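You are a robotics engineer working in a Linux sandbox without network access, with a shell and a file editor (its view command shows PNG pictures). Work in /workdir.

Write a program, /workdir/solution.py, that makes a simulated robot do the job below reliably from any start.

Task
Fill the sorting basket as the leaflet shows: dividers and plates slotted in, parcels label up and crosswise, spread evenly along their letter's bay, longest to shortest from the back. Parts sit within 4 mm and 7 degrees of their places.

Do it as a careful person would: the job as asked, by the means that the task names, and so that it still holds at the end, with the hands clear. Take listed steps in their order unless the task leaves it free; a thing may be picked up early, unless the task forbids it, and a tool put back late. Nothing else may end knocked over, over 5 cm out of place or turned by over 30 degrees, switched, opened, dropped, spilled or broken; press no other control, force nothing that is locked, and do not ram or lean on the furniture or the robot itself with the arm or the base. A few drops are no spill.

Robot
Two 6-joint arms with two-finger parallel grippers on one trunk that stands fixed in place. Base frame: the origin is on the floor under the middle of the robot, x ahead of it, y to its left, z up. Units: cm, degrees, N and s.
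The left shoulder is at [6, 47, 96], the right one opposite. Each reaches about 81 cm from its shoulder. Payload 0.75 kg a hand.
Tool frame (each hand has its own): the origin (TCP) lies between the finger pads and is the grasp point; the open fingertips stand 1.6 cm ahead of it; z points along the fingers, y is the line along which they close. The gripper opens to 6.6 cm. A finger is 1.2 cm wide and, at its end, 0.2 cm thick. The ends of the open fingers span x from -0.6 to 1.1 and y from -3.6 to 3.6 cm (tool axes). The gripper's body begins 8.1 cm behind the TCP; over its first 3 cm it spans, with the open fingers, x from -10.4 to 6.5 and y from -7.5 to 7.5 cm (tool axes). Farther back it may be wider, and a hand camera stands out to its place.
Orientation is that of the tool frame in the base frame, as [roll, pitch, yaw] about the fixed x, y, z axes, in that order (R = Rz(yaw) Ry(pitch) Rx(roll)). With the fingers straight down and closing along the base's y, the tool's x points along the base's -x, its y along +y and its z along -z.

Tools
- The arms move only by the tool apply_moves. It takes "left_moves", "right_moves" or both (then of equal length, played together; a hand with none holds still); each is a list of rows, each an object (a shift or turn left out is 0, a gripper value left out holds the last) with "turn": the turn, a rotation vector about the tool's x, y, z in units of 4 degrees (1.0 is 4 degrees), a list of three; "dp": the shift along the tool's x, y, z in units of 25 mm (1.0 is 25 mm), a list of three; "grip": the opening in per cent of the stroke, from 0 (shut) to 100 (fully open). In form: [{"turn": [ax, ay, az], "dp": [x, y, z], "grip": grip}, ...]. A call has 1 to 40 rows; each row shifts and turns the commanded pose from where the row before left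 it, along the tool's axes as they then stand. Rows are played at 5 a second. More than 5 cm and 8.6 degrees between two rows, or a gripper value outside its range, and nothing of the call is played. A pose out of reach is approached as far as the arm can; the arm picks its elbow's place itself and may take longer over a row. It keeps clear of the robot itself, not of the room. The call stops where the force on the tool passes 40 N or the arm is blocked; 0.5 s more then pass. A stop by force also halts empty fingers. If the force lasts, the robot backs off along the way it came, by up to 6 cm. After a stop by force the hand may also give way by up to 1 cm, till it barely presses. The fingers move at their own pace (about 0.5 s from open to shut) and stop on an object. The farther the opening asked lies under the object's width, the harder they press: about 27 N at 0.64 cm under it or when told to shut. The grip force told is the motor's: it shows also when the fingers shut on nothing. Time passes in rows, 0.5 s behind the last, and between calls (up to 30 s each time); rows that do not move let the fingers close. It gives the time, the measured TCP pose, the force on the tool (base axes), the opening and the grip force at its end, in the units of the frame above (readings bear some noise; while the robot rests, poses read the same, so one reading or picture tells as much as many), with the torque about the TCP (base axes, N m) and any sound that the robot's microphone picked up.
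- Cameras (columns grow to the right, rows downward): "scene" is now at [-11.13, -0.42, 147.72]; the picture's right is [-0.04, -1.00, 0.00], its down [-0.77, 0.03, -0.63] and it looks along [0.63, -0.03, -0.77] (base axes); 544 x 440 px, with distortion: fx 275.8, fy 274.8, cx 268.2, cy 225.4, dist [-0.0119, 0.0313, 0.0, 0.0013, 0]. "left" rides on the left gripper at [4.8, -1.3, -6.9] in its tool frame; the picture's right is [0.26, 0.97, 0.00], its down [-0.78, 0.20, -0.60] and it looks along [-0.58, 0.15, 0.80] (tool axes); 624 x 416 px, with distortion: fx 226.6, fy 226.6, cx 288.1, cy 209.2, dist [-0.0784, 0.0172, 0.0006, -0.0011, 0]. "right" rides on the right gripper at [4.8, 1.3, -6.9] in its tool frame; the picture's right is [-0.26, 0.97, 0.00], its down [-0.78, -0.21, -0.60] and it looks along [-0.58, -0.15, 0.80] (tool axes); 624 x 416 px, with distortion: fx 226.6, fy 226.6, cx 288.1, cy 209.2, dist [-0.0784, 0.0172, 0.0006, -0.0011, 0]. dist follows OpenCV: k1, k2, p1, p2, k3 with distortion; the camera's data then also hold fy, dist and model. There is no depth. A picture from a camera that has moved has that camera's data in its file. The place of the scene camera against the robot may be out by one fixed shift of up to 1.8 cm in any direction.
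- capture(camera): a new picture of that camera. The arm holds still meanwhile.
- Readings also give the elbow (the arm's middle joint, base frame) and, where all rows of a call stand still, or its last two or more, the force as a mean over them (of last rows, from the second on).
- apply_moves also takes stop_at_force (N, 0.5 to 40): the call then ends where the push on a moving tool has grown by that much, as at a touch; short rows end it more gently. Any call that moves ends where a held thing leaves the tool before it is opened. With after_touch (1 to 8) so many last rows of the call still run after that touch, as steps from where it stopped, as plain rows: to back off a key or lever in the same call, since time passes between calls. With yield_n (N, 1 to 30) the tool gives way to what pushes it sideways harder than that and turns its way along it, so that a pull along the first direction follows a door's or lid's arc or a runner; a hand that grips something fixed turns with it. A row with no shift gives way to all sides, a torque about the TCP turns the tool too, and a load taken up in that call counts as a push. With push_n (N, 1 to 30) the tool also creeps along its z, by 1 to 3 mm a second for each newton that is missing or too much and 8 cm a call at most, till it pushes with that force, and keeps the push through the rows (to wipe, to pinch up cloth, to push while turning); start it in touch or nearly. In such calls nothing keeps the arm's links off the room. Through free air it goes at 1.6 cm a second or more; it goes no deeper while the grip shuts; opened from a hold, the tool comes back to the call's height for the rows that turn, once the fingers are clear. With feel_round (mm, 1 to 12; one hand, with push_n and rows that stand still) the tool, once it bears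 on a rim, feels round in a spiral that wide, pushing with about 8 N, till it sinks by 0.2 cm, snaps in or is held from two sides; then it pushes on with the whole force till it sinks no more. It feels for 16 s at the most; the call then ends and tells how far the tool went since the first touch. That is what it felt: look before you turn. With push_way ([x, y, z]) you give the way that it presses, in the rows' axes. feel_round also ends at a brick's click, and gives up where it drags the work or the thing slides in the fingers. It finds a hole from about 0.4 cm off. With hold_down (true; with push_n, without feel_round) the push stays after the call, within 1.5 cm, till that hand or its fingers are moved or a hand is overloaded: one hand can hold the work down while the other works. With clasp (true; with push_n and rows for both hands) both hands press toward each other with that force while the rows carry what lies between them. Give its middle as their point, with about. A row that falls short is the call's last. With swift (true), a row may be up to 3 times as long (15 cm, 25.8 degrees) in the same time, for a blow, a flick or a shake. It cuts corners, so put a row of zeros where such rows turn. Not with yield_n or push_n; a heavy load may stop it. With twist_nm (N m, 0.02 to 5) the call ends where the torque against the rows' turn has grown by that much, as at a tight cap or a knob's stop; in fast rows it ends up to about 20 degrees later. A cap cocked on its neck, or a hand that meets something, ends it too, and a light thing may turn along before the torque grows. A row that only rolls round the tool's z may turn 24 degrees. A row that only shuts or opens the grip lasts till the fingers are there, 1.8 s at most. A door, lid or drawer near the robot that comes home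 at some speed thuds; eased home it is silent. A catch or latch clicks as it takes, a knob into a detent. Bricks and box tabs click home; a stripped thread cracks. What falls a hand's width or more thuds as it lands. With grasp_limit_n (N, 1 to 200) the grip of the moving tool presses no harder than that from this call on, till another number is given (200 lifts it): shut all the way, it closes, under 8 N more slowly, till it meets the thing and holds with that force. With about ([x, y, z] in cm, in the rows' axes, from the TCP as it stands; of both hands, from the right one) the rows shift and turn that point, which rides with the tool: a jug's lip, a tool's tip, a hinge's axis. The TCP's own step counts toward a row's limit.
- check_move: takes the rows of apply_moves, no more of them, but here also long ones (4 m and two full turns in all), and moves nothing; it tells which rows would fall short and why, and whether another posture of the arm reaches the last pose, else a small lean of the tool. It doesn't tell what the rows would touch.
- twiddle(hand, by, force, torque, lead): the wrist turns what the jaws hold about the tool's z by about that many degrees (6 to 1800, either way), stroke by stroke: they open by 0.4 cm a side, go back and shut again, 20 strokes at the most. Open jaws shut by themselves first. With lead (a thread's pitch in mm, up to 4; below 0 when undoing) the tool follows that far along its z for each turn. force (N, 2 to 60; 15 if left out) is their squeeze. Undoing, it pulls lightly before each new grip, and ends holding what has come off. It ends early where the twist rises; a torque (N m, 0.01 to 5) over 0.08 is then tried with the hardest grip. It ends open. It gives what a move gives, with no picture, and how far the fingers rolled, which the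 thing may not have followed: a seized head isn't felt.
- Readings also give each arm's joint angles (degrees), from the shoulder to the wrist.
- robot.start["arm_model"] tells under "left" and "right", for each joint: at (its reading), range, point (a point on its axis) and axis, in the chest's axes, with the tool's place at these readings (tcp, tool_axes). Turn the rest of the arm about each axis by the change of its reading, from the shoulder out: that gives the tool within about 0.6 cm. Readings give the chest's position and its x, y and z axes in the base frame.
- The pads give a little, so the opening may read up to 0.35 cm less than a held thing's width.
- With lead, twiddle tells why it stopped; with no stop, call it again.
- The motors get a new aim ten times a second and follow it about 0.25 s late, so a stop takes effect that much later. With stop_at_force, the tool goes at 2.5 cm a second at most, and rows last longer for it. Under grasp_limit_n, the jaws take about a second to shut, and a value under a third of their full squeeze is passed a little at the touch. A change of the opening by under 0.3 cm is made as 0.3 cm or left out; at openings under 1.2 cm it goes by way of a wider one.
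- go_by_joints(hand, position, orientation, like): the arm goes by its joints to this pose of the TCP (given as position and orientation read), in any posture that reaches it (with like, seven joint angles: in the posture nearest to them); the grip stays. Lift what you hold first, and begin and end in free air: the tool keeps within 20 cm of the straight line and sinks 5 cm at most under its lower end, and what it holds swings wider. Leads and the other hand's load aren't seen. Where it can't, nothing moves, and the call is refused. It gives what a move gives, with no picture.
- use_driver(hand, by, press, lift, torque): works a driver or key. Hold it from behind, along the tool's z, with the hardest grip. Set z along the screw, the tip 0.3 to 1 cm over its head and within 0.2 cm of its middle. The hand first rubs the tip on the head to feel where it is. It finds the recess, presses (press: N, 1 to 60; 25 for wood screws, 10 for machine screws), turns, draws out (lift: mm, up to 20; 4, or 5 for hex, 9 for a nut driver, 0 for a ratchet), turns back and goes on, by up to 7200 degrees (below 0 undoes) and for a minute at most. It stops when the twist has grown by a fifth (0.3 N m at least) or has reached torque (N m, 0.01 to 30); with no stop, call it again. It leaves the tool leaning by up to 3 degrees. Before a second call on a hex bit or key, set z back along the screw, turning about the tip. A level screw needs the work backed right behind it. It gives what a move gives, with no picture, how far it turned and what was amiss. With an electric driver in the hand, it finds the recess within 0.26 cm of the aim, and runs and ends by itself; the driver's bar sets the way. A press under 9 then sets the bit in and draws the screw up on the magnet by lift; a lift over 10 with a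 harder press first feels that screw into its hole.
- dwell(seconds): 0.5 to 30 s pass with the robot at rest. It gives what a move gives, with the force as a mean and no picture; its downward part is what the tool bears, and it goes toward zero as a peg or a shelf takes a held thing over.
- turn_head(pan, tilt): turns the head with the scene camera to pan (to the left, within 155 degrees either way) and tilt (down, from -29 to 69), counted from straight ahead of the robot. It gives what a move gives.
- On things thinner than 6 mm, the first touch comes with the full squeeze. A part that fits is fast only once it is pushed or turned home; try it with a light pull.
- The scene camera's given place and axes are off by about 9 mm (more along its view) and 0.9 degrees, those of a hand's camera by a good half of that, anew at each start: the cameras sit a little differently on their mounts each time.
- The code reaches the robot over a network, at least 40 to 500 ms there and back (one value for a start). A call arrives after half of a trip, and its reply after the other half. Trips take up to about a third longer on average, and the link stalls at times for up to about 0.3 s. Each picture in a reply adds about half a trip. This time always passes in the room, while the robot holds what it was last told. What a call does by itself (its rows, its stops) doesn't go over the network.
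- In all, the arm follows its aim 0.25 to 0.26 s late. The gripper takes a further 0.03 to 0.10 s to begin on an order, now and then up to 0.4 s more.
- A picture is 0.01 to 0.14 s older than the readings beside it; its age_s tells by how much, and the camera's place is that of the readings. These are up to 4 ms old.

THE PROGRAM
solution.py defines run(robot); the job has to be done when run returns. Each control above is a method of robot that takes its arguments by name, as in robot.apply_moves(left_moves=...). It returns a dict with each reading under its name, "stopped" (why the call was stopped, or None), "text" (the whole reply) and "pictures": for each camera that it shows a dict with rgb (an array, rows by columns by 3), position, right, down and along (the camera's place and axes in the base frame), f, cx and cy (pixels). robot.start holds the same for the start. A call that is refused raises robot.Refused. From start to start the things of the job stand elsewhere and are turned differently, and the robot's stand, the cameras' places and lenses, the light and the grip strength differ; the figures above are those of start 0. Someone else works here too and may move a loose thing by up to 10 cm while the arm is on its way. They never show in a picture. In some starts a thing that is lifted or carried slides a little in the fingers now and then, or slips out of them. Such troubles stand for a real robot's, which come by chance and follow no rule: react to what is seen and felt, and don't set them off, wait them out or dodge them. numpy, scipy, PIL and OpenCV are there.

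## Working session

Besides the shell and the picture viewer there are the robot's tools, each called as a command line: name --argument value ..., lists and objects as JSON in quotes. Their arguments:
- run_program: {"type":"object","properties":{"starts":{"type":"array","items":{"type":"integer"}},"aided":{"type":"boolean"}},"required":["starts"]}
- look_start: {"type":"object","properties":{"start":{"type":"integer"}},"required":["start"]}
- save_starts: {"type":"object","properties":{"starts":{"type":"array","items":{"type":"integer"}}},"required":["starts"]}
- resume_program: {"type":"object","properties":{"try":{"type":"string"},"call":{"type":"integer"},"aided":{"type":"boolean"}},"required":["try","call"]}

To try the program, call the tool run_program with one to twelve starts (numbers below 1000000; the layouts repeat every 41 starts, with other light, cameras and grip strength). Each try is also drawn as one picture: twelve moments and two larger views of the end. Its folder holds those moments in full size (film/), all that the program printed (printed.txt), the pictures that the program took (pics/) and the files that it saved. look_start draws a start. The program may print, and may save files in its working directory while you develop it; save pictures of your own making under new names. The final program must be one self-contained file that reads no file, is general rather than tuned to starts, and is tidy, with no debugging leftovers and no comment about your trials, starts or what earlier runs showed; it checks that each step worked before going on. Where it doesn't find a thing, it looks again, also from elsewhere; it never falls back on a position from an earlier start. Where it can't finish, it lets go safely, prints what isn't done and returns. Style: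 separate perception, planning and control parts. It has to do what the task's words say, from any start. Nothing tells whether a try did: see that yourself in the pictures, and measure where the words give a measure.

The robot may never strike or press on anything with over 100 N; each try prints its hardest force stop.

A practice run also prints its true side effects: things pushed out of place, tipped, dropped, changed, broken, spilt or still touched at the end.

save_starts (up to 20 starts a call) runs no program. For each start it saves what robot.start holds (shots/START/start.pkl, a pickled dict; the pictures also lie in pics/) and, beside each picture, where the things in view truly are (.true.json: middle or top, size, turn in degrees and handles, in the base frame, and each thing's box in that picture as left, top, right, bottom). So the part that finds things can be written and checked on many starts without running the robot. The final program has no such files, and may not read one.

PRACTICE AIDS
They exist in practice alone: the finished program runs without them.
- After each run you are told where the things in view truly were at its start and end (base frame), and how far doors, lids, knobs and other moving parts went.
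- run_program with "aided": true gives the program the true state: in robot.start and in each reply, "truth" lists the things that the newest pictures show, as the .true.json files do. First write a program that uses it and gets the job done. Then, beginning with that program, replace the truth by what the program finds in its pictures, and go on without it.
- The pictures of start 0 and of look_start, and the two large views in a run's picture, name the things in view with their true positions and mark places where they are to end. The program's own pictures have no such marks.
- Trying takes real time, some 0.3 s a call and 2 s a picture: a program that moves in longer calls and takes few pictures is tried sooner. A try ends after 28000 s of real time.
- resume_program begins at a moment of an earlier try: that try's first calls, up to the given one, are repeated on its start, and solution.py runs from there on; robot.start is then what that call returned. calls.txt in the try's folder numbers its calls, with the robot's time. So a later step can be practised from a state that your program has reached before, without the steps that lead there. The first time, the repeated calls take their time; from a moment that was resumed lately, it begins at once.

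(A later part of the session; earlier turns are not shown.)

```bash
cd /workdir
cat src/42_basket.py; cat src/*.py | awk 'length>120{print NR": "length}'; which pyflakes pylint flake8 vulture 2>/dev/null; (python3 dev/t2.py pl,pa,di 29 $(seq 0 2 39) > tmp/t2a.txt 2>&1 &); (python3 dev/t2.py pl,pa,di 29 $(seq 1 2 39) > tmp/t2b.txt 2>&1 &)
```

```text
# ======================================================================================================================
# Perception: the basket, and the calibration that its floor of holes gives
# ======================================================================================================================

def spot_basket(view):
    """The rough pose of the basket in a picture of the whole table, or None."""
    mask = cv2.morphologyEx((redness(view) > 0.5).astype(np.uint8), cv2.MORPH_CLOSE, np.ones((3, 3), np.uint8))
    labels, count = ndimage.label(cv2.morphologyEx(mask, cv2.MORPH_OPEN, np.ones((5, 5), np.uint8)))
    if not count:
        return None
    pixels = np.argwhere(labels == 1 + np.argmax(np.bincount(labels.ravel())[1:]))[:, ::-1]
    x, y, _ = view.on_level(pixels, BASKET_FLOOR + 5).mean(axis=0)
    evidence = cv2.GaussianBlur(cv2.morphologyEx(mask, cv2.MORPH_CLOSE, np.ones((7, 7))).astype(np.float32), (0, 0), 1)
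    fits = [fit_outline([view], [evidence], BASKET_SHAPE, flat_pose(x, y, BASKET_FLOOR, yaw), (5, 5, 1, 1, 1, 20),
                        reaches=(6, 5, 4, 3, 2, 2)) for yaw in (0, -25, 25)]
    best = max(fits, key=lambda fit: fit.score)
    return levelled(best.pose, BASKET_FLOOR) if best.score > 0.12 else None


def find_holes(view):
    """The pixels of small dark spots on red, and how spot-like each pixel is."""
    red = view.rgb[..., 0].astype(np.float32)
    wide = cv2.GaussianBlur(red, (0, 0), 2.5)
    spot = (wide - cv2.GaussianBlur(red, (0, 0), 0.9)) / (wide + 5)
    peaks = (spot == ndimage.maximum_filter(spot, 3)) & (spot > 0.025) & (redness(view, 3.0) > 0.4)
    y, x = np.array(np.nonzero(peaks[2:-2, 2:-2])) + 2
    dx, dy = (spot[y, x + 1] - spot[y, x - 1]) / 2, (spot[y + 1, x] - spot[y - 1, x]) / 2
    xx, yy = spot[y, x + 1] + spot[y, x - 1] - 2 * spot[y, x], spot[y + 1, x] + spot[y - 1, x] - 2 * spot[y, x]
    xy = (spot[y + 1, x + 1] + spot[y - 1, x - 1] - spot[y + 1, x - 1] - spot[y - 1, x + 1]) / 4
    det = np.maximum(xx * yy - xy ** 2, 1e-12)
    is_round = det > 0.12 * (xx + yy) ** 2
    return np.column_stack([x - (yy * dx - xy * dy) / det, y - (xx * dy - xy * dx) / det])[is_round], spot


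def grow_lattice(places):
    """Numbers the points that form the floor's lattice, from its densest spot outward. Gives numbers and points."""
    tree = cKDTree(places)
    spacing, neighbours = tree.query(places, 7)
    regular = np.nonzero((spacing[:, 1] > 0.62) & (spacing[:, 6] < 1.15))[0]
    if len(regular) < 8:
        return None
    seed = regular[np.argmax(cKDTree(places[regular]).query_ball_point(places[regular], 2.5, return_length=True))]
    near = regular[np.linalg.norm(places[regular] - places[seed], axis=1) < 2.5]
    links = (places[neighbours[near, 1:]] - places[near, None]) @ [1, 1j]
    yaw = np.degrees(np.angle(-np.exp(6j * np.angle(links)).sum())) / 6
    numbers = np.column_stack(grid(np.arange(-29, 30), np.arange(-77, 78)))
    numbers = numbers[numbers.sum(axis=1) % 2 == 0]
    ideal = numbers * HOLE_STEP
    expected = places[seed] + ideal @ turn("z", yaw)[:2, :2].T
    for radius, slack in ((1.7, 0.3), (3, 0.2), (4.5, 0.12), (7, 0.12), (10, 0.12), (14, 0.12), (20, 0.12), (40, 0.12),
                          (40, 0.1)):
        gap, nearest = tree.query(expected)
        matched = (gap < slack) & (np.linalg.norm(ideal, axis=1) < radius)
        if matched.sum() < 8:
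            return None
        if radius < 4:
            rows = np.column_stack([ideal, np.ones(len(ideal))])
            expected = rows @ np.linalg.lstsq(rows[matched], places[nearest[matched]], rcond=None)[0]
        else:
            warp = cv2.findHomography(ideal[matched], places[nearest[matched]], 0)[0]
            if warp is None:
                return None
            expected = cv2.perspectiveTransform(ideal[None], warp)[0]
    return numbers, expected, matched, nearest, places[seed]


@dataclass
class FloorSighting:
    view: View
    camera: np.ndarray  # the camera's pose in the basket frame
    middle: np.ndarray  # of the holes that were seen
    holes: int
    certain: bool  # whether the numbering of the holes is beyond doubt

    @property
    def patch(self):
        """The pose of the floor at the middle of the holes."""
        return self.view.pose @ inverse(self.camera) @ shift(*self.middle)

    @property
    def basket(self):
        return levelled(self.patch, BASKET_FLOOR) @ shift(*-self.middle)

    @property
    def level(self):
        """Whether the floor seems to lie flat on the board, as it does unless other holes were taken for its own."""
        return (abs(to_vector(inverse(levelled(self.patch, BASKET_FLOOR)) @ self.patch)[2:5]) < (0.6, 4.0, 4.0)).all()


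def rim_votes(view, camera, offsets):
    """How many points on the edge of the rim show where they should, for each offset of a camera over the basket."""
    here = copy.copy(view)
    here.pose, edge = camera, RIM_EDGE[:, :3] - offsets[:, None]
    across = unit(np.cross(edge - camera[:3, 3], np.cross(RIM_EDGE[:, 3:], [0, 0, -1])))
    inside, outside = here.project(edge - 0.28 * across), here.project(edge + 0.28 * across)
    in_sight = (across[..., 2] > -0.2) & (sample(view.free, inside) * sample(view.free, outside) > 0.99)
    red = redness(view)
    return (in_sight * (sample(red, inside) - sample(red, outside))).sum(axis=1)


def sight_floor(view, basket, doubt, trust=0.0):
    """Finds the camera's pose over the basket from the holes in its floor, or None.

    The holes are numbered by the floor's blank patch, its borders and the rim, within the doubt about the basket's
    pose. The numbering that agrees with this pose gets the trust as a lead.
    """
    pixels, spot = find_holes(view)
    if len(pixels) < 40:
        return None
    places = apply(inverse(basket), view.on_level(pixels, BASKET_FLOOR))[:, :2]
    near = (abs(places) < FLOOR_HALF + doubt).all(axis=1)
    pixels, places = pixels[near], places[near]
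    lattice = grow_lattice(places) if len(places) > 40 else None
    if lattice is None:
        return None
    numbers, expected, matched, nearest, seed = lattice
    # A lattice place beside a hole that shows plain red lies in the blank patch or beyond the last row.
    beside = ~matched & (cKDTree(expected[matched]).query(expected)[0] < 1.0)
    at = view.project(apply(basket, np.column_stack([expected, np.zeros(len(expected))])))
    plain = beside & (sample(redness(view, 2.0), at) > 0.9) & (abs(sample(spot, at)) < 0.012)
    steps = np.ceil(doubt / HOLE_STEP).astype(int) + 2
    shifts = np.column_stack(grid(*[np.arange(-n, n + 1) for n in steps])) + np.round(seed / HOLE_STEP).astype(int)
    shifts = shifts[shifts.sum(axis=1) % 2 == 0]
    scores = is_hole(numbers[matched] + shifts[:, None]).sum(axis=1) - is_hole(numbers[plain] + shifts[:, None]).sum(1)
    first = shifts[np.argmax(scores)]
    used = matched & is_hole(numbers + first)
    holes = np.column_stack([(numbers[used] + first) * HOLE_STEP, np.zeros(used.sum())])
    if len(holes) < 40:
        return None
    guess = inverse(view.pose) @ basket
    _, spin, place = cv2.solvePnP(holes, pixels[nearest[used]], view.matrix, view.lens,
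                                  cv2.Rodrigues(guess[:3, :3])[0], guess[:3, 3:].copy(), useExtrinsicGuess=True)
    camera, middle = inverse(make_pose(cv2.Rodrigues(spin)[0], place[:, 0])), holes.mean(axis=0)
    offsets = np.column_stack([(shifts - first) * HOLE_STEP, np.zeros(len(shifts))])
    seen = guess[:3, :3].T @ (apply(inverse(camera), [middle])[0] - guess[:3, 3])
    moved = np.hypot(*(seen - middle - offsets)[:, :2].T)
    agrees = (moved < 0.39) & (abs(yaw_of(camera @ guess)) < 1.5)
    scores = scores + rim_votes(view, camera, offsets) + trust * agrees - 2 * moved / doubt
    second, best = np.argsort(scores)[-2:]
    certain = scores[best] > scores[second] + 7 or trust * agrees[best] > 0
    return FloorSighting(view, shift(*offsets[best]) @ camera, middle + offsets[best], len(holes), certain)


def sight_basket(view, basket, doubt=11.0, trust=10.0):
    """The basket's pose as a view shows it, or None."""
    sighting = sight_floor(view, basket, doubt, trust)
    return sighting.basket if sighting and sighting.certain and sighting.level else None


def sight_fingers(views):
    """Points on the ends of the fingers in the tool frame, with normals and pixels of the edges that are seen there."""
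    view, found = views[-1].unmasked(), []
    reddest = np.max([smoothed(each, 0.6) @ [1, -1, 0] for each in views], axis=0).astype(np.float32)
    finger, floor = np.percentile(reddest[views[-1].free == 0], 40), np.median(reddest[views[-1].free > 0])
    never_red = np.clip((floor - reddest) / (floor - finger), 0, 1)
    for side in (1, -1):
        corners = apply(view.tool, (FINGER_END + [0, view.opening / 2, 0]) * [1, side, 1])
        here, normals, edges, contrast = find_edges(view, never_red, corners, 0.5, 60)
        here = apply(inverse(view.tool), here)
        found.append(np.hstack([here, normals, edges])[(contrast > 0.4) & (here[:, 2] > -1.0)])
    return view, *np.split(np.vstack(found), [3, 5], axis=1)


class Calibration:
    """The models of both arms, fitted to sightings of the basket's floor and of their own fingers."""

    def __init__(self, start):
        self.models = {hand: ArmModel(hand, inverse(read_tool(start, hand)) @ View(start["pictures"][hand]).pose)
                       for hand in HANDS}
        self.sightings, self.baskets, self.fingers = [], [], {}

    def _reading(self, view):
        return solve_joints(view.hand, view.told_pose @ inverse(self.models[view.hand].told_mount), np.inf)

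    def correct(self, view):
        """Gives a hand camera's view its true pose."""
        model, reading = self.models[view.hand], self._reading(view)
        view.joints, view.tool = model.joints(reading), model.tool(reading)
        view.pose = view.tool @ model.mount
        view.mask_fingers()
        return view

    def new_basket_place(self, guess):
        """The sightings that follow show the basket at another place."""
        self.baskets.append(np.r_[guess[:2, 3], yaw_of(guess)])

    def add(self, sighting):
        """Refits with one more sighting. Gives the basket's pose, or None if the sighting does not fit the rest."""
        self.sightings.append((sighting, len(self.baskets) - 1))
        basket = self._fit()
        if basket is None:
            self.sightings.pop()
        return basket

    def add_fingers(self, hand):
        """Refits with the fingers as the pictures of the floor show them. Gives the basket's pose, or None."""
        self.fingers[hand] = sight_fingers([self.correct(s.view) for s, _ in self.sightings if s.view.hand == hand])
        basket = self._fit()
        if basket is None:
            del self.fingers[hand]
        return basket

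    def _finger_misfit(self, model):
        view, points, normals, edges = self.fingers[model.hand]
        gaps = ((edges - view.project(apply(view.pose @ inverse(model.mount), points))) * normals).sum(axis=1) / 1.5
        return gaps / np.sqrt(1 + abs(gaps))

    def _floor_misfit(self, hand):
        """A function that tells how badly a model of this arm and the basket's poses explain its sightings."""
        mine = [(s, place) for s, place in self.sightings if s.view.hand == hand]
        if not mine:
            return lambda model, baskets: []
        sightings, places = zip(*mine)
        readings = np.array([self._reading(s.view) for s in sightings])
        middles = shift(*np.array([s.middle for s in sightings]).T)
        seen = inverse(np.array([s.camera for s in sightings])) @ middles
        tilt_doubt = np.array([[0.1 + 30 / s.holes] for s in sightings])

        def misfit(model, baskets):
            off = inverse(baskets[list(places)] @ middles) @ model.tool(readings) @ model.mount @ seen
            return np.hstack([off[:, :3, 3] / 0.06, np.degrees(off[:, [2, 0, 1], [1, 2, 0]]) / tilt_doubt]).ravel()

        return misfit

    def _fit(self):
        start = np.concatenate([(self.models[hand].errors / ArmModel.DOUBT).ravel() for hand in HANDS] + self.baskets)
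        floor_misfit = {hand: self._floor_misfit(hand) for hand in HANDS}

        def unpack(values):
            errors, places = values[:48].reshape(2, 4, 6) * ArmModel.DOUBT, values[48:].reshape(-1, 3)
            return ({hand: ArmModel(hand, self.models[hand].told_mount, mine) for hand, mine in zip(HANDS, errors)},
                    flat_pose(places[:, 0], places[:, 1], BASKET_FLOOR, places[:, 2]))

        def misfit(values):
            models, baskets = unpack(values)
            return np.concatenate([values[:48], (values[48:] - start[48:]) / 20]
                                  + [floor_misfit[hand](models[hand], baskets) for hand in HANDS]
                                  + [self._finger_misfit(models[hand]) for hand in self.fingers])

        result = least_squares(misfit, start, method="lm", ftol=1e-4)
        if abs(result.fun).max() > 5:
            return None
        self.models, baskets = unpack(result.x)
        self.baskets = list(result.x[48:].reshape(-1, 3))
        return baskets[-1]


1212: 122
1849: 121
1879: 122
2128: 121
2287: 122
2352: 122
```

```bash
cd /workdir && cat tmp/t2a.txt tmp/t2b.txt | tail -80; ps aux | grep t2.py | head; cat src/*.py | awk 'length>120 {print NR": "$0}'
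```

```text
1 [46.2 -9. ] 24s 
agent    12968  0.0  0.0   4320  2664 ?        S    05:15   0:00 grep t2.py
1212:         labels = [view.project(apply(at, [(0, 0, each.size[2] / 2)]))[0] for each, at in [(parcel, pose), *found.items()]]
1849:     tools = np.concatenate([[start @ grips @ shift(z=-RIM_BACK), start @ grips], tools, tools[-1:] @ shift(z=-RIM_BACK)])
1879:         self.leads = self.lead @ shift(-np.sign(tilt) * inset, 0, SLOT_DEPTH[part.kind] - depth) @ turn("y", share * tilt)
2128:         """The grip once the part is in place. A slot swings a plate back a little about the line between the fingers."""
2287:             if not self.rig.go_to_view(hand, options, 0.3 * options.distance + 0.002 * options.tilt ** 2 - 0.1 * novelty):
2352:         if part.kind != "parcel" and self.world.in_basket(shift(*near)) and self.world.is_vacant(self.world.target(part)):
```

```bash
cd /workdir; wc -l src/*.py; cat dev/mk.sh
```

```text
   134 src/10_geometry.py
   148 src/20_robot.py
   136 src/30_kit.py
   111 src/35_world.py
   191 src/40_views.py
   247 src/42_basket.py
   365 src/44_parts.py
    75 src/50_routes.py
   399 src/52_grips.py
   120 src/54_basket_plans.py
   185 src/60_arm.py
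    96 src/62_rig.py
   225 src/63_eyes.py
   260 src/64_handling.py
   163 src/70_job.py
  2855 total
#!/bin/bash
cd /workdir; cat src/*.py dev/harness.py dev/aid.py dev/hooks.py dev/$1.py > solution.py; python3 -m py_compile solution.py
```

```bash
cd /workdir && grep -n -E '.{121,}' src/*.py; cat src/70_job.py
```

```text
src/44_parts.py:245:        labels = [view.project(apply(at, [(0, 0, each.size[2] / 2)]))[0] for each, at in [(parcel, pose), *found.items()]]
src/54_basket_plans.py:43:    tools = np.concatenate([[start @ grips @ shift(z=-RIM_BACK), start @ grips], tools, tools[-1:] @ shift(z=-RIM_BACK)])
src/54_basket_plans.py:73:        self.leads = self.lead @ shift(-np.sign(tilt) * inset, 0, SLOT_DEPTH[part.kind] - depth) @ turn("y", share * tilt)
src/62_rig.py:17:        """The grip once the part is in place. A slot swings a plate back a little about the line between the fingers."""
src/63_eyes.py:80:            if not self.rig.go_to_view(hand, options, 0.3 * options.distance + 0.002 * options.tilt ** 2 - 0.1 * novelty):
src/63_eyes.py:145:        if part.kind != "parcel" and self.world.in_basket(shift(*near)) and self.world.is_vacant(self.world.target(part)):
# ======================================================================================================================
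# The job
# ======================================================================================================================

class NoWay(Exception):
    """A part is not to be found, or cannot be brought to its place."""


class Job:
    """Does the leaflet's steps in their order, and tries again where something goes wrong."""

    WELL_PLACED, PLACED = (0.2, 3.5), (0.31, 5.5)
    MOST_STEPS, MOST_TROUBLES = 24, 5  # for one part at a time

    def __init__(self, robot):
        self.mishaps = (Trouble, robot.Refused, ValueError, cv2.error)
        self.rig = Rig(robot)
        self.eyes = Eyes(self.rig)
        self.world = self.handler = None
        self.drags, self.slides = collections.Counter(), collections.Counter()

    def attempt(self, action, *arguments):
        """Runs an action, and gets the hands clear if it fails. Tells whether it ran to its end."""
        try:
            action(*arguments)
            return True
        except self.mishaps as mishap:
            print(f"trouble: {mishap}")
        if self.handler:
            with contextlib.suppress(*self.mishaps):
                self.handler.back_off()
                self.eyes.relocate_basket()
        return False

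    def prepare(self):
        if not self.handler:
            self.eyes.find_basket()
            self.world, self.handler = self.rig.world, Handler(self.rig, self.eyes)
        self.eyes.survey()
        for part in PARTS:
            if part not in self.world.poses:
                self.eyes.search(part, self.last_seen(part))

    def last_seen(self, part):
        """Where to begin looking for a part. One not yet seen may stand by its like, or lie behind the basket."""
        likes = [pose for each, pose in self.world.poses.items() if each.kind == part.kind != "parcel"]
        return self.world.last_seen.get(part, (likes or [self.world.board @ shift(BOARD_HALF[0])])[0][:3, 3])

    def bring_basket_near(self):
        """Slides the basket to where the hands reach all of it."""
        places = working_places(self.world)
        if places and not alike(self.world.basket, places[0], 2.5, 6.0):
            self.handler.slide_basket(places[0], (0.6, 1.0))
            self.eyes.study_floor(3, doubt=2.0)

    def return_basket(self):
        if not alike(self.world.basket, self.world.home, 0.25, 0.7):
            self.handler.slide_basket(self.world.home, (0.08, 0.2))

    def is_done(self, part):
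        return self.world.in_place(part, *(self.WELL_PLACED if self.drags[part] < 2 else self.PLACED))

    def step(self, part):
        """Takes the next step toward a part's place."""
        world, hand = self.world, self.rig.holder()
        if hand:
            return self.carry_on(hand)
        if part not in world.poses:
            if not self.eyes.search(part, self.last_seen(part)):
                raise NoWay(f"the {part.name} is not to be found")
            return
        planner = Planner(world, part, world.target(part))
        reach = planner.drag_from(world.poses[part]) if self.drags[part] % 6 < 5 else None
        if reach or world.in_place(part, *self.PLACED):
            self.drags[part] += 1
            return reach and self.handler.drag(part, reach)
        reach, cost = planner.from_rest(world.poses[part])
        if cost > 30 and self.slides[part] < 2:
            cost_there, place = best_working_place(world, part)
            if cost_there < cost - 5 and not alike(place, world.basket, 1.0, 3.0):
                self.slides[part] += 1
                return self.handler.slide_basket(place, (0.3, 1.0))
        if not reach:
            raise NoWay(f"no way to bring the {part.name} to its place")
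        world.poses[part] = reach.pose
        self.handler.pick(part, reach)

    def carry_on(self, hand):
        held = self.rig.held[hand]
        planner = Planner(self.world, held.part, self.world.target(held.part))
        step = planner.from_hand(hand, held.final_grip, held.width)
        if isinstance(step, Handover):
            return self.handler.hand_over(hand, step)
        self.handler.put(step or planner.set_down(hand, held.final_grip, held.width, held.origin))
        self.drags[held.part] = 0

    def set_down(self, hand):
        held = self.rig.held[hand]
        planner = Planner(self.world, held.part, self.world.target(held.part))
        self.handler.put(planner.set_down(hand, held.final_grip, held.width, held.origin))

    def let_go(self):
        for way in (self.set_down, self.set_down, self.set_down, self.handler.lay_down):
            if self.rig.holder():
                self.attempt(way, self.rig.holder())

    def bring(self, part):
        troubles = 0
        try:
            for _ in range(self.MOST_STEPS):
                if not self.is_done(part) and troubles < self.MOST_TROUBLES:
                    troubles += not self.attempt(self.step, part)
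        except NoWay as reason:
            print(reason)
        self.let_go()

    def review(self):
        """Measures all parts once more, and takes a closer look at those that are not in place."""
        view = self.eyes.relocate_basket()
        for part in PARTS:
            if self.world.in_place(part, 1.0, 10.0):
                view = self.eyes.measure(part, view)
            if part in self.world.poses and part in self.undone():
                view = self.eyes.measure(part) or view

    def undone(self):
        return [part for part in PARTS if not (self.world and self.world.in_place(part, *self.PLACED))]

    def fill(self):
        """Goes through the leaflet's steps, and again for what is not in place after that."""
        for _ in range(3):
            for step in (DIVIDERS, PLATES, PARCELS):
                if todo := [part for part in self.undone() if part in step]:
                    self.attempt(self.bring_basket_near)
                for part in todo:
                    self.bring(part)
            self.attempt(self.review)
            if not self.undone():
                return

    def put_basket_back(self):
        """Returns the basket to where it stood. Tells whether all in it has stayed in place."""
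        undone, before = self.undone(), self.world.basket
        for _ in range(3):
            self.attempt(self.return_basket)
        if self.world.basket is not before:
            self.attempt(self.review)
        return set(self.undone()) <= set(undone)

    def run(self):
        if any(self.attempt(self.prepare) for _ in range(3)):
            for _ in range(3):
                self.fill()
                if self.put_basket_back():
                    break
        if self.world:
            self.attempt(self.rig.park, *HANDS)
        undone = ", ".join(part.name for part in self.undone())
        print(f"Not in place: {undone}." if undone else "The basket is filled as the leaflet shows.")


def run(robot):
    Job(robot).run()
```

```bash
cd /workdir && cat src/64_handling.py
```

```text
# ======================================================================================================================
# Control: taking, passing, placing and inserting parts
# ======================================================================================================================

SQUEEZE = {"parcel": 15.0, "plate": 200.0, "divider": 200.0}
LIGHT_SQUEEZE = 6.0
AS_PLANNED = (0.4, 5.0)  # how far things may lie from where a plan has them


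def centred(grip):
    """The grip after the fingers have squared the part up and pushed it to their middle."""
    axis = np.argmax(abs(grip[:3, 1]))
    closing = np.eye(3)[axis] * np.sign(grip[axis, 1])
    rotation = Rotation.from_rotvec(np.cross(grip[:3, 1], closing)).as_matrix() @ grip[:3, :3]
    return make_pose(rotation, apply(grip, [PAD])[0] * (closing == 0) - rotation @ PAD)


class Handler:
    """Carries out the steps of a plan. A step ends early where a look shows that the plan no longer holds."""

    def __init__(self, rig, eyes):
        self.rig, self.eyes, self.world = rig, eyes, rig.world
        self.drag_lead = collections.defaultdict(shift)  # how far beyond its place each parcel has to be dragged

    def _spans(self, hand, width):
        return max(width - 0.45, 0.1) < self.rig.arms[hand].opening < width + 0.25

    def _check_hold(self, hand):
        held = self.rig.held[hand]
        if not self._spans(hand, held.width):
            raise Trouble(f"the {held.part.name} has slipped out of the fingers")

    def _shut_on(self, hand, held):
        self.rig.arms[hand].grip(0, SQUEEZE[held.part.kind])
        self.rig.held[hand] = held if self._spans(hand, held.width) else None
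        return self.rig.held[hand] is not None

    def _withdraw(self, reach):
        arm = self.rig.arms[reach.hand]
        self.rig.held[reach.hand] = None
        arm.grip(reach.opening)
        arm.through(way_up(arm.tool, reach.lift)[1:])

    def _straddle(self, part, reach):
        """Brings the open fingers round a part. Gives the tool's aim, or None if the part is not as planned."""
        rig, hand, arm = self.rig, reach.hand, self.rig.arms[reach.hand]
        rig.open(hand)
        rig.go(hand, way_up(reach.tool, reach.lift)[-1])
        if not self.eyes.confirm(part, hand) or not alike(self.world.poses[part], reach.pose, *AS_PLANNED):
            return None
        way = way_up(self.world.poses[part] @ inverse(reach.pose) @ reach.tool, reach.lift)
        rig.open(hand, reach.opening)
        arm.through(way[-2:2:-1], 2.5)
        arm.settle(way[3], (0.25, 0.25, 0.4, 2, 2, 2), tries=3)
        arm.through(way[2::-1], 1.5)
        arm.settle(way[0], (0.2, 0.2, 0.15, 1.5, 1.5, 1.0), tries=3)
        return way[0]

    def _leave(self, part, reach, pose):
        """Lets go of a part at a pose, and measures where it has come to rest."""
        self.world.poses[part] = pose
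        self._withdraw(reach)
        self.rig.open(reach.hand)
        self.eyes.measure(part, self.eyes.picture(reach.hand))

    def pick(self, part, reach):
        if self._straddle(part, reach) is None:
            return
        arm, origin = self.rig.arms[reach.hand], self.world.poses[part]
        held = Held(part, centred(inverse(origin) @ arm.tool), reach.width, origin)
        self.world.forget(part)
        if not self._shut_on(reach.hand, held):
            self._withdraw(reach)
            raise Trouble(f"the fingers missed the {part.name}")
        way = way_up(arm.tool, reach.lift, part)
        if not arm.draw_up(min(SLOT_DEPTH[part.kind], reach.lift - 2)):
            self._leave(part, reach, origin)
            raise Trouble(f"the {part.name} sticks")
        arm.through(way[way[:, 2, 3] > arm.tool[2, 3] + 0.3], 1.5)

    def drag(self, part, reach):
        """Takes light hold of a parcel that lies near its place, and drags it there."""
        world, arm, aim = self.world, self.rig.arms[reach.hand], self._straddle(part, reach)
        if aim is None:
            return
        grip = inverse(world.poses[part]) @ aim
        along = (inverse(aim) @ arm.tool)[:3, 3] * [1, 0, 1]
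        goal = self.drag_lead[part] @ world.target(part) @ grip @ shift(*along)
        arm.grip(0, LIGHT_SQUEEZE)
        arm.line(goal, 0.7, free=False)
        arm.settle(goal, (0.07, 0.07, 0.2, 2, 2, 1.2), inverse(grip)[:3, 3], free=False)
        self._leave(part, reach, world.target(part))
        if world.in_place(part, 0.7, 10.0):
            self.drag_lead[part] = shift(*0.7 * (world.target(part) - world.poses[part])[:2, 3]) @ self.drag_lead[part]

    def put(self, reach):
        """Sets the held part down or slots it in, and measures where it has come to rest."""
        rig, world, hand, arm = self.rig, self.world, reach.hand, self.rig.arms[reach.hand]
        held, basket, inside = rig.held[hand], world.basket, world.in_basket(reach.pose)
        part = held.part

        def look(looker):
            """Gives the part's place and the tool's pose for it, as they now are."""
            self._check_hold(hand)
            view = self.eyes.check_grip(hand, looker)
            if inside:
                self.eyes.track_basket(view)
            moved = world.basket @ inverse(basket) if inside else np.eye(4)
            return moved @ reach.pose, moved @ reach.tool @ inverse(reach.grip) @ held.final_grip

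        rig.go(hand, way_up(reach.tool, reach.lift, part)[-1])
        pose, tool = look(hand)
        if not alike(tool, reach.tool, *AS_PLANNED):
            return
        way, above = way_up(tool, reach.lift, part), shift(z=SLOT_DEPTH[part.kind] + 0.8) @ tool
        arm.through([*way[way[:, 2, 3] > above[2, 3] + 1][-2::-1], above])
        middle = inverse(held.grip)[:3, 3]
        arm.settle(above, (0.2, 0.2, 0.3, 2, 2, 2), middle, tries=3)
        if part.kind == "parcel":
            pose, tool = look(hand)
            arm.line(shift(z=0.12) @ tool, 1.0)
            arm.settle(shift(z=0.12) @ tool, (0.1, 0.1, 0.12, 2, 2, 1.5), middle)
        else:
            looker = other(hand) if part.kind == "plate" and self.eyes.watch(hand) else hand
            pose = self._insert(reach, Entry.best(rig.obstacles(hand), hand, pose, held), looker, look)
            rig.park(other(hand))
        self._leave(part, reach, pose)

    def _insert(self, reach, entry, looker, look):
        """Dips the held part at the likeliest places of its slot until it goes in. Gives the slot's pose."""
        arm, held = self.rig.arms[reach.hand], self.rig.held[reach.hand]
        search = SlotSearch(held.part, entry.tilt != 0)
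        if entry.tilt:
            arm.line(shift(z=0.3) @ entry.tools(reach.pose, held)[0])
        for _ in range(12):
            seat, tool = look(looker)
            if not alike(tool, reach.tool, 1.0, 7.0):
                raise Trouble(f"the {held.part.name} has turned in the fingers")
            aim, to_lead = seat @ search.best_guess(), inverse(held.grip) @ entry.lead
            over, mouth, inside, *squaring = entry.tools(aim, held)
            arm.line(over, 1.0, free=False)
            arm.settle(over, (0.08, 0.08, 0.2, 0.8, 0.8, 0.5), to_lead[:3, 3], tries=5)
            arm.line(mouth, 0.7, free=False)
            met = inverse(seat) @ arm.tool @ to_lead
            if not arm.sinks([inside], 0.4):
                search.failed_at(met)
            elif ((not entry.tilt or arm.sinks(squaring, 0.5))
                  and arm.sinks([shift(z=-0.25) @ aim @ held.final_grip], 0.25 + 0.25 * SLOT_DEPTH[held.part.kind])
                  and self._is_seated(reach.hand, looker, seat)):
                return seat
            arm.line(shift(z=(over - arm.tool)[2, 3] + 0.2) @ arm.tool, 1.0, free=False)
        raise Trouble(f"the {held.part.name} does not go in")

    def _is_seated(self, hand, looker, seat):
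        """Whether a part that has gone down is in its slot, rather than beside it."""
        arm, held = self.rig.arms[hand], self.rig.held[hand]
        arm.relax()
        if looker == hand:
            return True
        pose = self.eyes.held_pose(self.eyes.picture(looker), hand, lowest=seat[2, 3] - 0.8)
        pose = arm.tool @ inverse(held.final_grip) if pose is None else pose
        return (abs(apply(inverse(seat) @ pose, [(0, 0, -1.2)])[0, :2]) < 0.42).all()

    def hand_over(self, giver, step):
        rig, taker, held = self.rig, step.hand, self.rig.held[giver]
        arm, planned = rig.arms[taker], held.grip
        rig.go(giver, step.pose @ held.grip)
        rig.open(taker)
        rig.route(taker, solve_joints(taker, step.pose @ step.grip @ shift(z=-HANDOVER_BACK)))
        self._check_hold(giver)
        self.eyes.check_grip(giver)
        self.eyes.check_grip(giver, looker=taker)
        if not alike(held.grip, planned, *AS_PLANNED):
            return
        pose, leaver = rig.arms[giver].tool @ inverse(held.grip), taker
        tool = pose @ step.grip
        rig.open(taker, min(step.width + 2 * HANDOVER_GAP, FULL_OPENING))
        try:
            arm.line(tool @ shift(z=-3.0), 2.0)
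            arm.settle(tool @ shift(z=-3.0), (0.2, 0.2, 0.2, 2, 2, 2), tries=3)
            arm.line(tool, 1.2)
            arm.settle(tool, (0.15, 0.15, 0.15, 2, 2, 2), tries=3)
            if not self._shut_on(taker, Held(held.part, centred(inverse(pose) @ arm.tool), step.width, held.origin)):
                raise Trouble(f"the {taker} hand missed the {held.part.name}")
            leaver = giver
        finally:
            rig.held[leaver] = None
            rig.arms[leaver].grip((held if leaver == giver else step).width + 2 * HANDOVER_GAP)
            rig.arms[leaver].line(rig.arms[leaver].tool @ shift(z=-HANDOVER_BACK), 2.0)

    def slide_basket(self, goal, tolerance):
        """Slides the basket by its front rim until it is within a length and an angle of the goal."""
        rig, world, before = self.rig, self.world, self.world.basket
        grips = {hand: rim_grip(hand, before, goal) for hand in HANDS}
        rig.park(*HANDS)
        for hand, grip in grips.items():
            rig.open(hand, 4.5)
            rig.route(hand, solve_joints(hand, before @ grip @ shift(z=-RIM_BACK)))
            self.eyes.track_basket(self.eyes.picture(hand))
        if not alike(world.basket, before, 1.0, 3.0):
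            raise Trouble("the basket has moved")
        with contextlib.ExitStack() as afterwards:
            for hand, arm in rig.arms.items():
                arm.line(world.basket @ grips[hand])
                afterwards.callback(self._leave_rim, hand)
                arm.settle(world.basket @ grips[hand], (0.15, 0.15, 0.15, 2, 2, 1))
            for arm in rig.arms.values():
                arm.grip(0)
                afterwards.callback(arm.relax)
                if abs(arm.opening - RIM_WIDTH) > 0.6:
                    raise Trouble("the fingers missed the basket's rim")
            self._steer_basket(goal, tolerance)
        self.eyes.relocate_basket()

    def _steer_basket(self, goal, tolerance):
        """Moves the held basket in ever shorter stretches, for friction lets it be steered only while it slides."""
        world, arms = self.world, self.rig.arms.values()
        ahead = goal[:2, 0] * np.sign((goal - world.basket)[:2, 3] @ goal[:2, 0] + 1e-9)
        for _ in range(14):
            if alike(world.basket, goal, *tolerance):
                return
            left = max((goal - world.basket)[:2, 3] @ ahead, 0.0)
            motions = blend(world.basket, shift(*-ahead * min(0.3 * left, 3.0)) @ goal, 0.5) @ inverse(world.basket)
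            before = [arm.tool for arm in arms]
            play(self.rig.robot, {arm: arm.commands_under_load(motions) for arm in arms})
            world.move_basket(carried_along(world.basket, before, [arm.tool for arm in arms]))
            self.eyes.track_basket_by_both()

    def _leave_rim(self, hand):
        arm = self.rig.arms[hand]
        arm.grip(4.5)
        arm.line(arm.tool @ shift(z=-RIM_BACK))
        self.rig.open(hand)

    def back_off(self):
        """After trouble: notes a part that is no longer held, and lifts the hands clear of what is round them."""
        rig = self.rig
        for hand, arm in rig.arms.items():
            arm.slack.distrust()
            if held := rig.held[hand]:
                arm.grip(0, SQUEEZE[held.part.kind])
                if not self._spans(hand, held.width):
                    self.world.last_seen[held.part] = (arm.tool @ inverse(held.grip))[:3, 3]
                    rig.held[hand] = held = None
            if Obstacles(self.world).clearance(apply(arm.tool, rig.points(hand))) < 2.2 or arm.tool[2, 3] < 84:
                arm.through(way_up(arm.tool, 10.0, held and held.part)[1:], 1.5)
            if not held:
                rig.open(hand)

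    def lay_down(self, hand):
        """Lowers the held part to whatever is under it, and lets go."""
        arm, held = self.rig.arms[hand], self.rig.held[hand]
        points = apply(arm.tool, self.rig.points(hand))
        room = (points[:, 2] - Relief(self.world).at(points)).min()
        with contextlib.suppress(Trouble):
            arm.line(shift(z=-room) @ arm.tool, 1.0, free=False, stop_at_force=12)
        self.world.last_seen[held.part] = arm.tool[:3, 3]
        self._withdraw(Reach(hand, None, held.grip, held.width, arm.tool, held.width + 1.5, 10.0))
```

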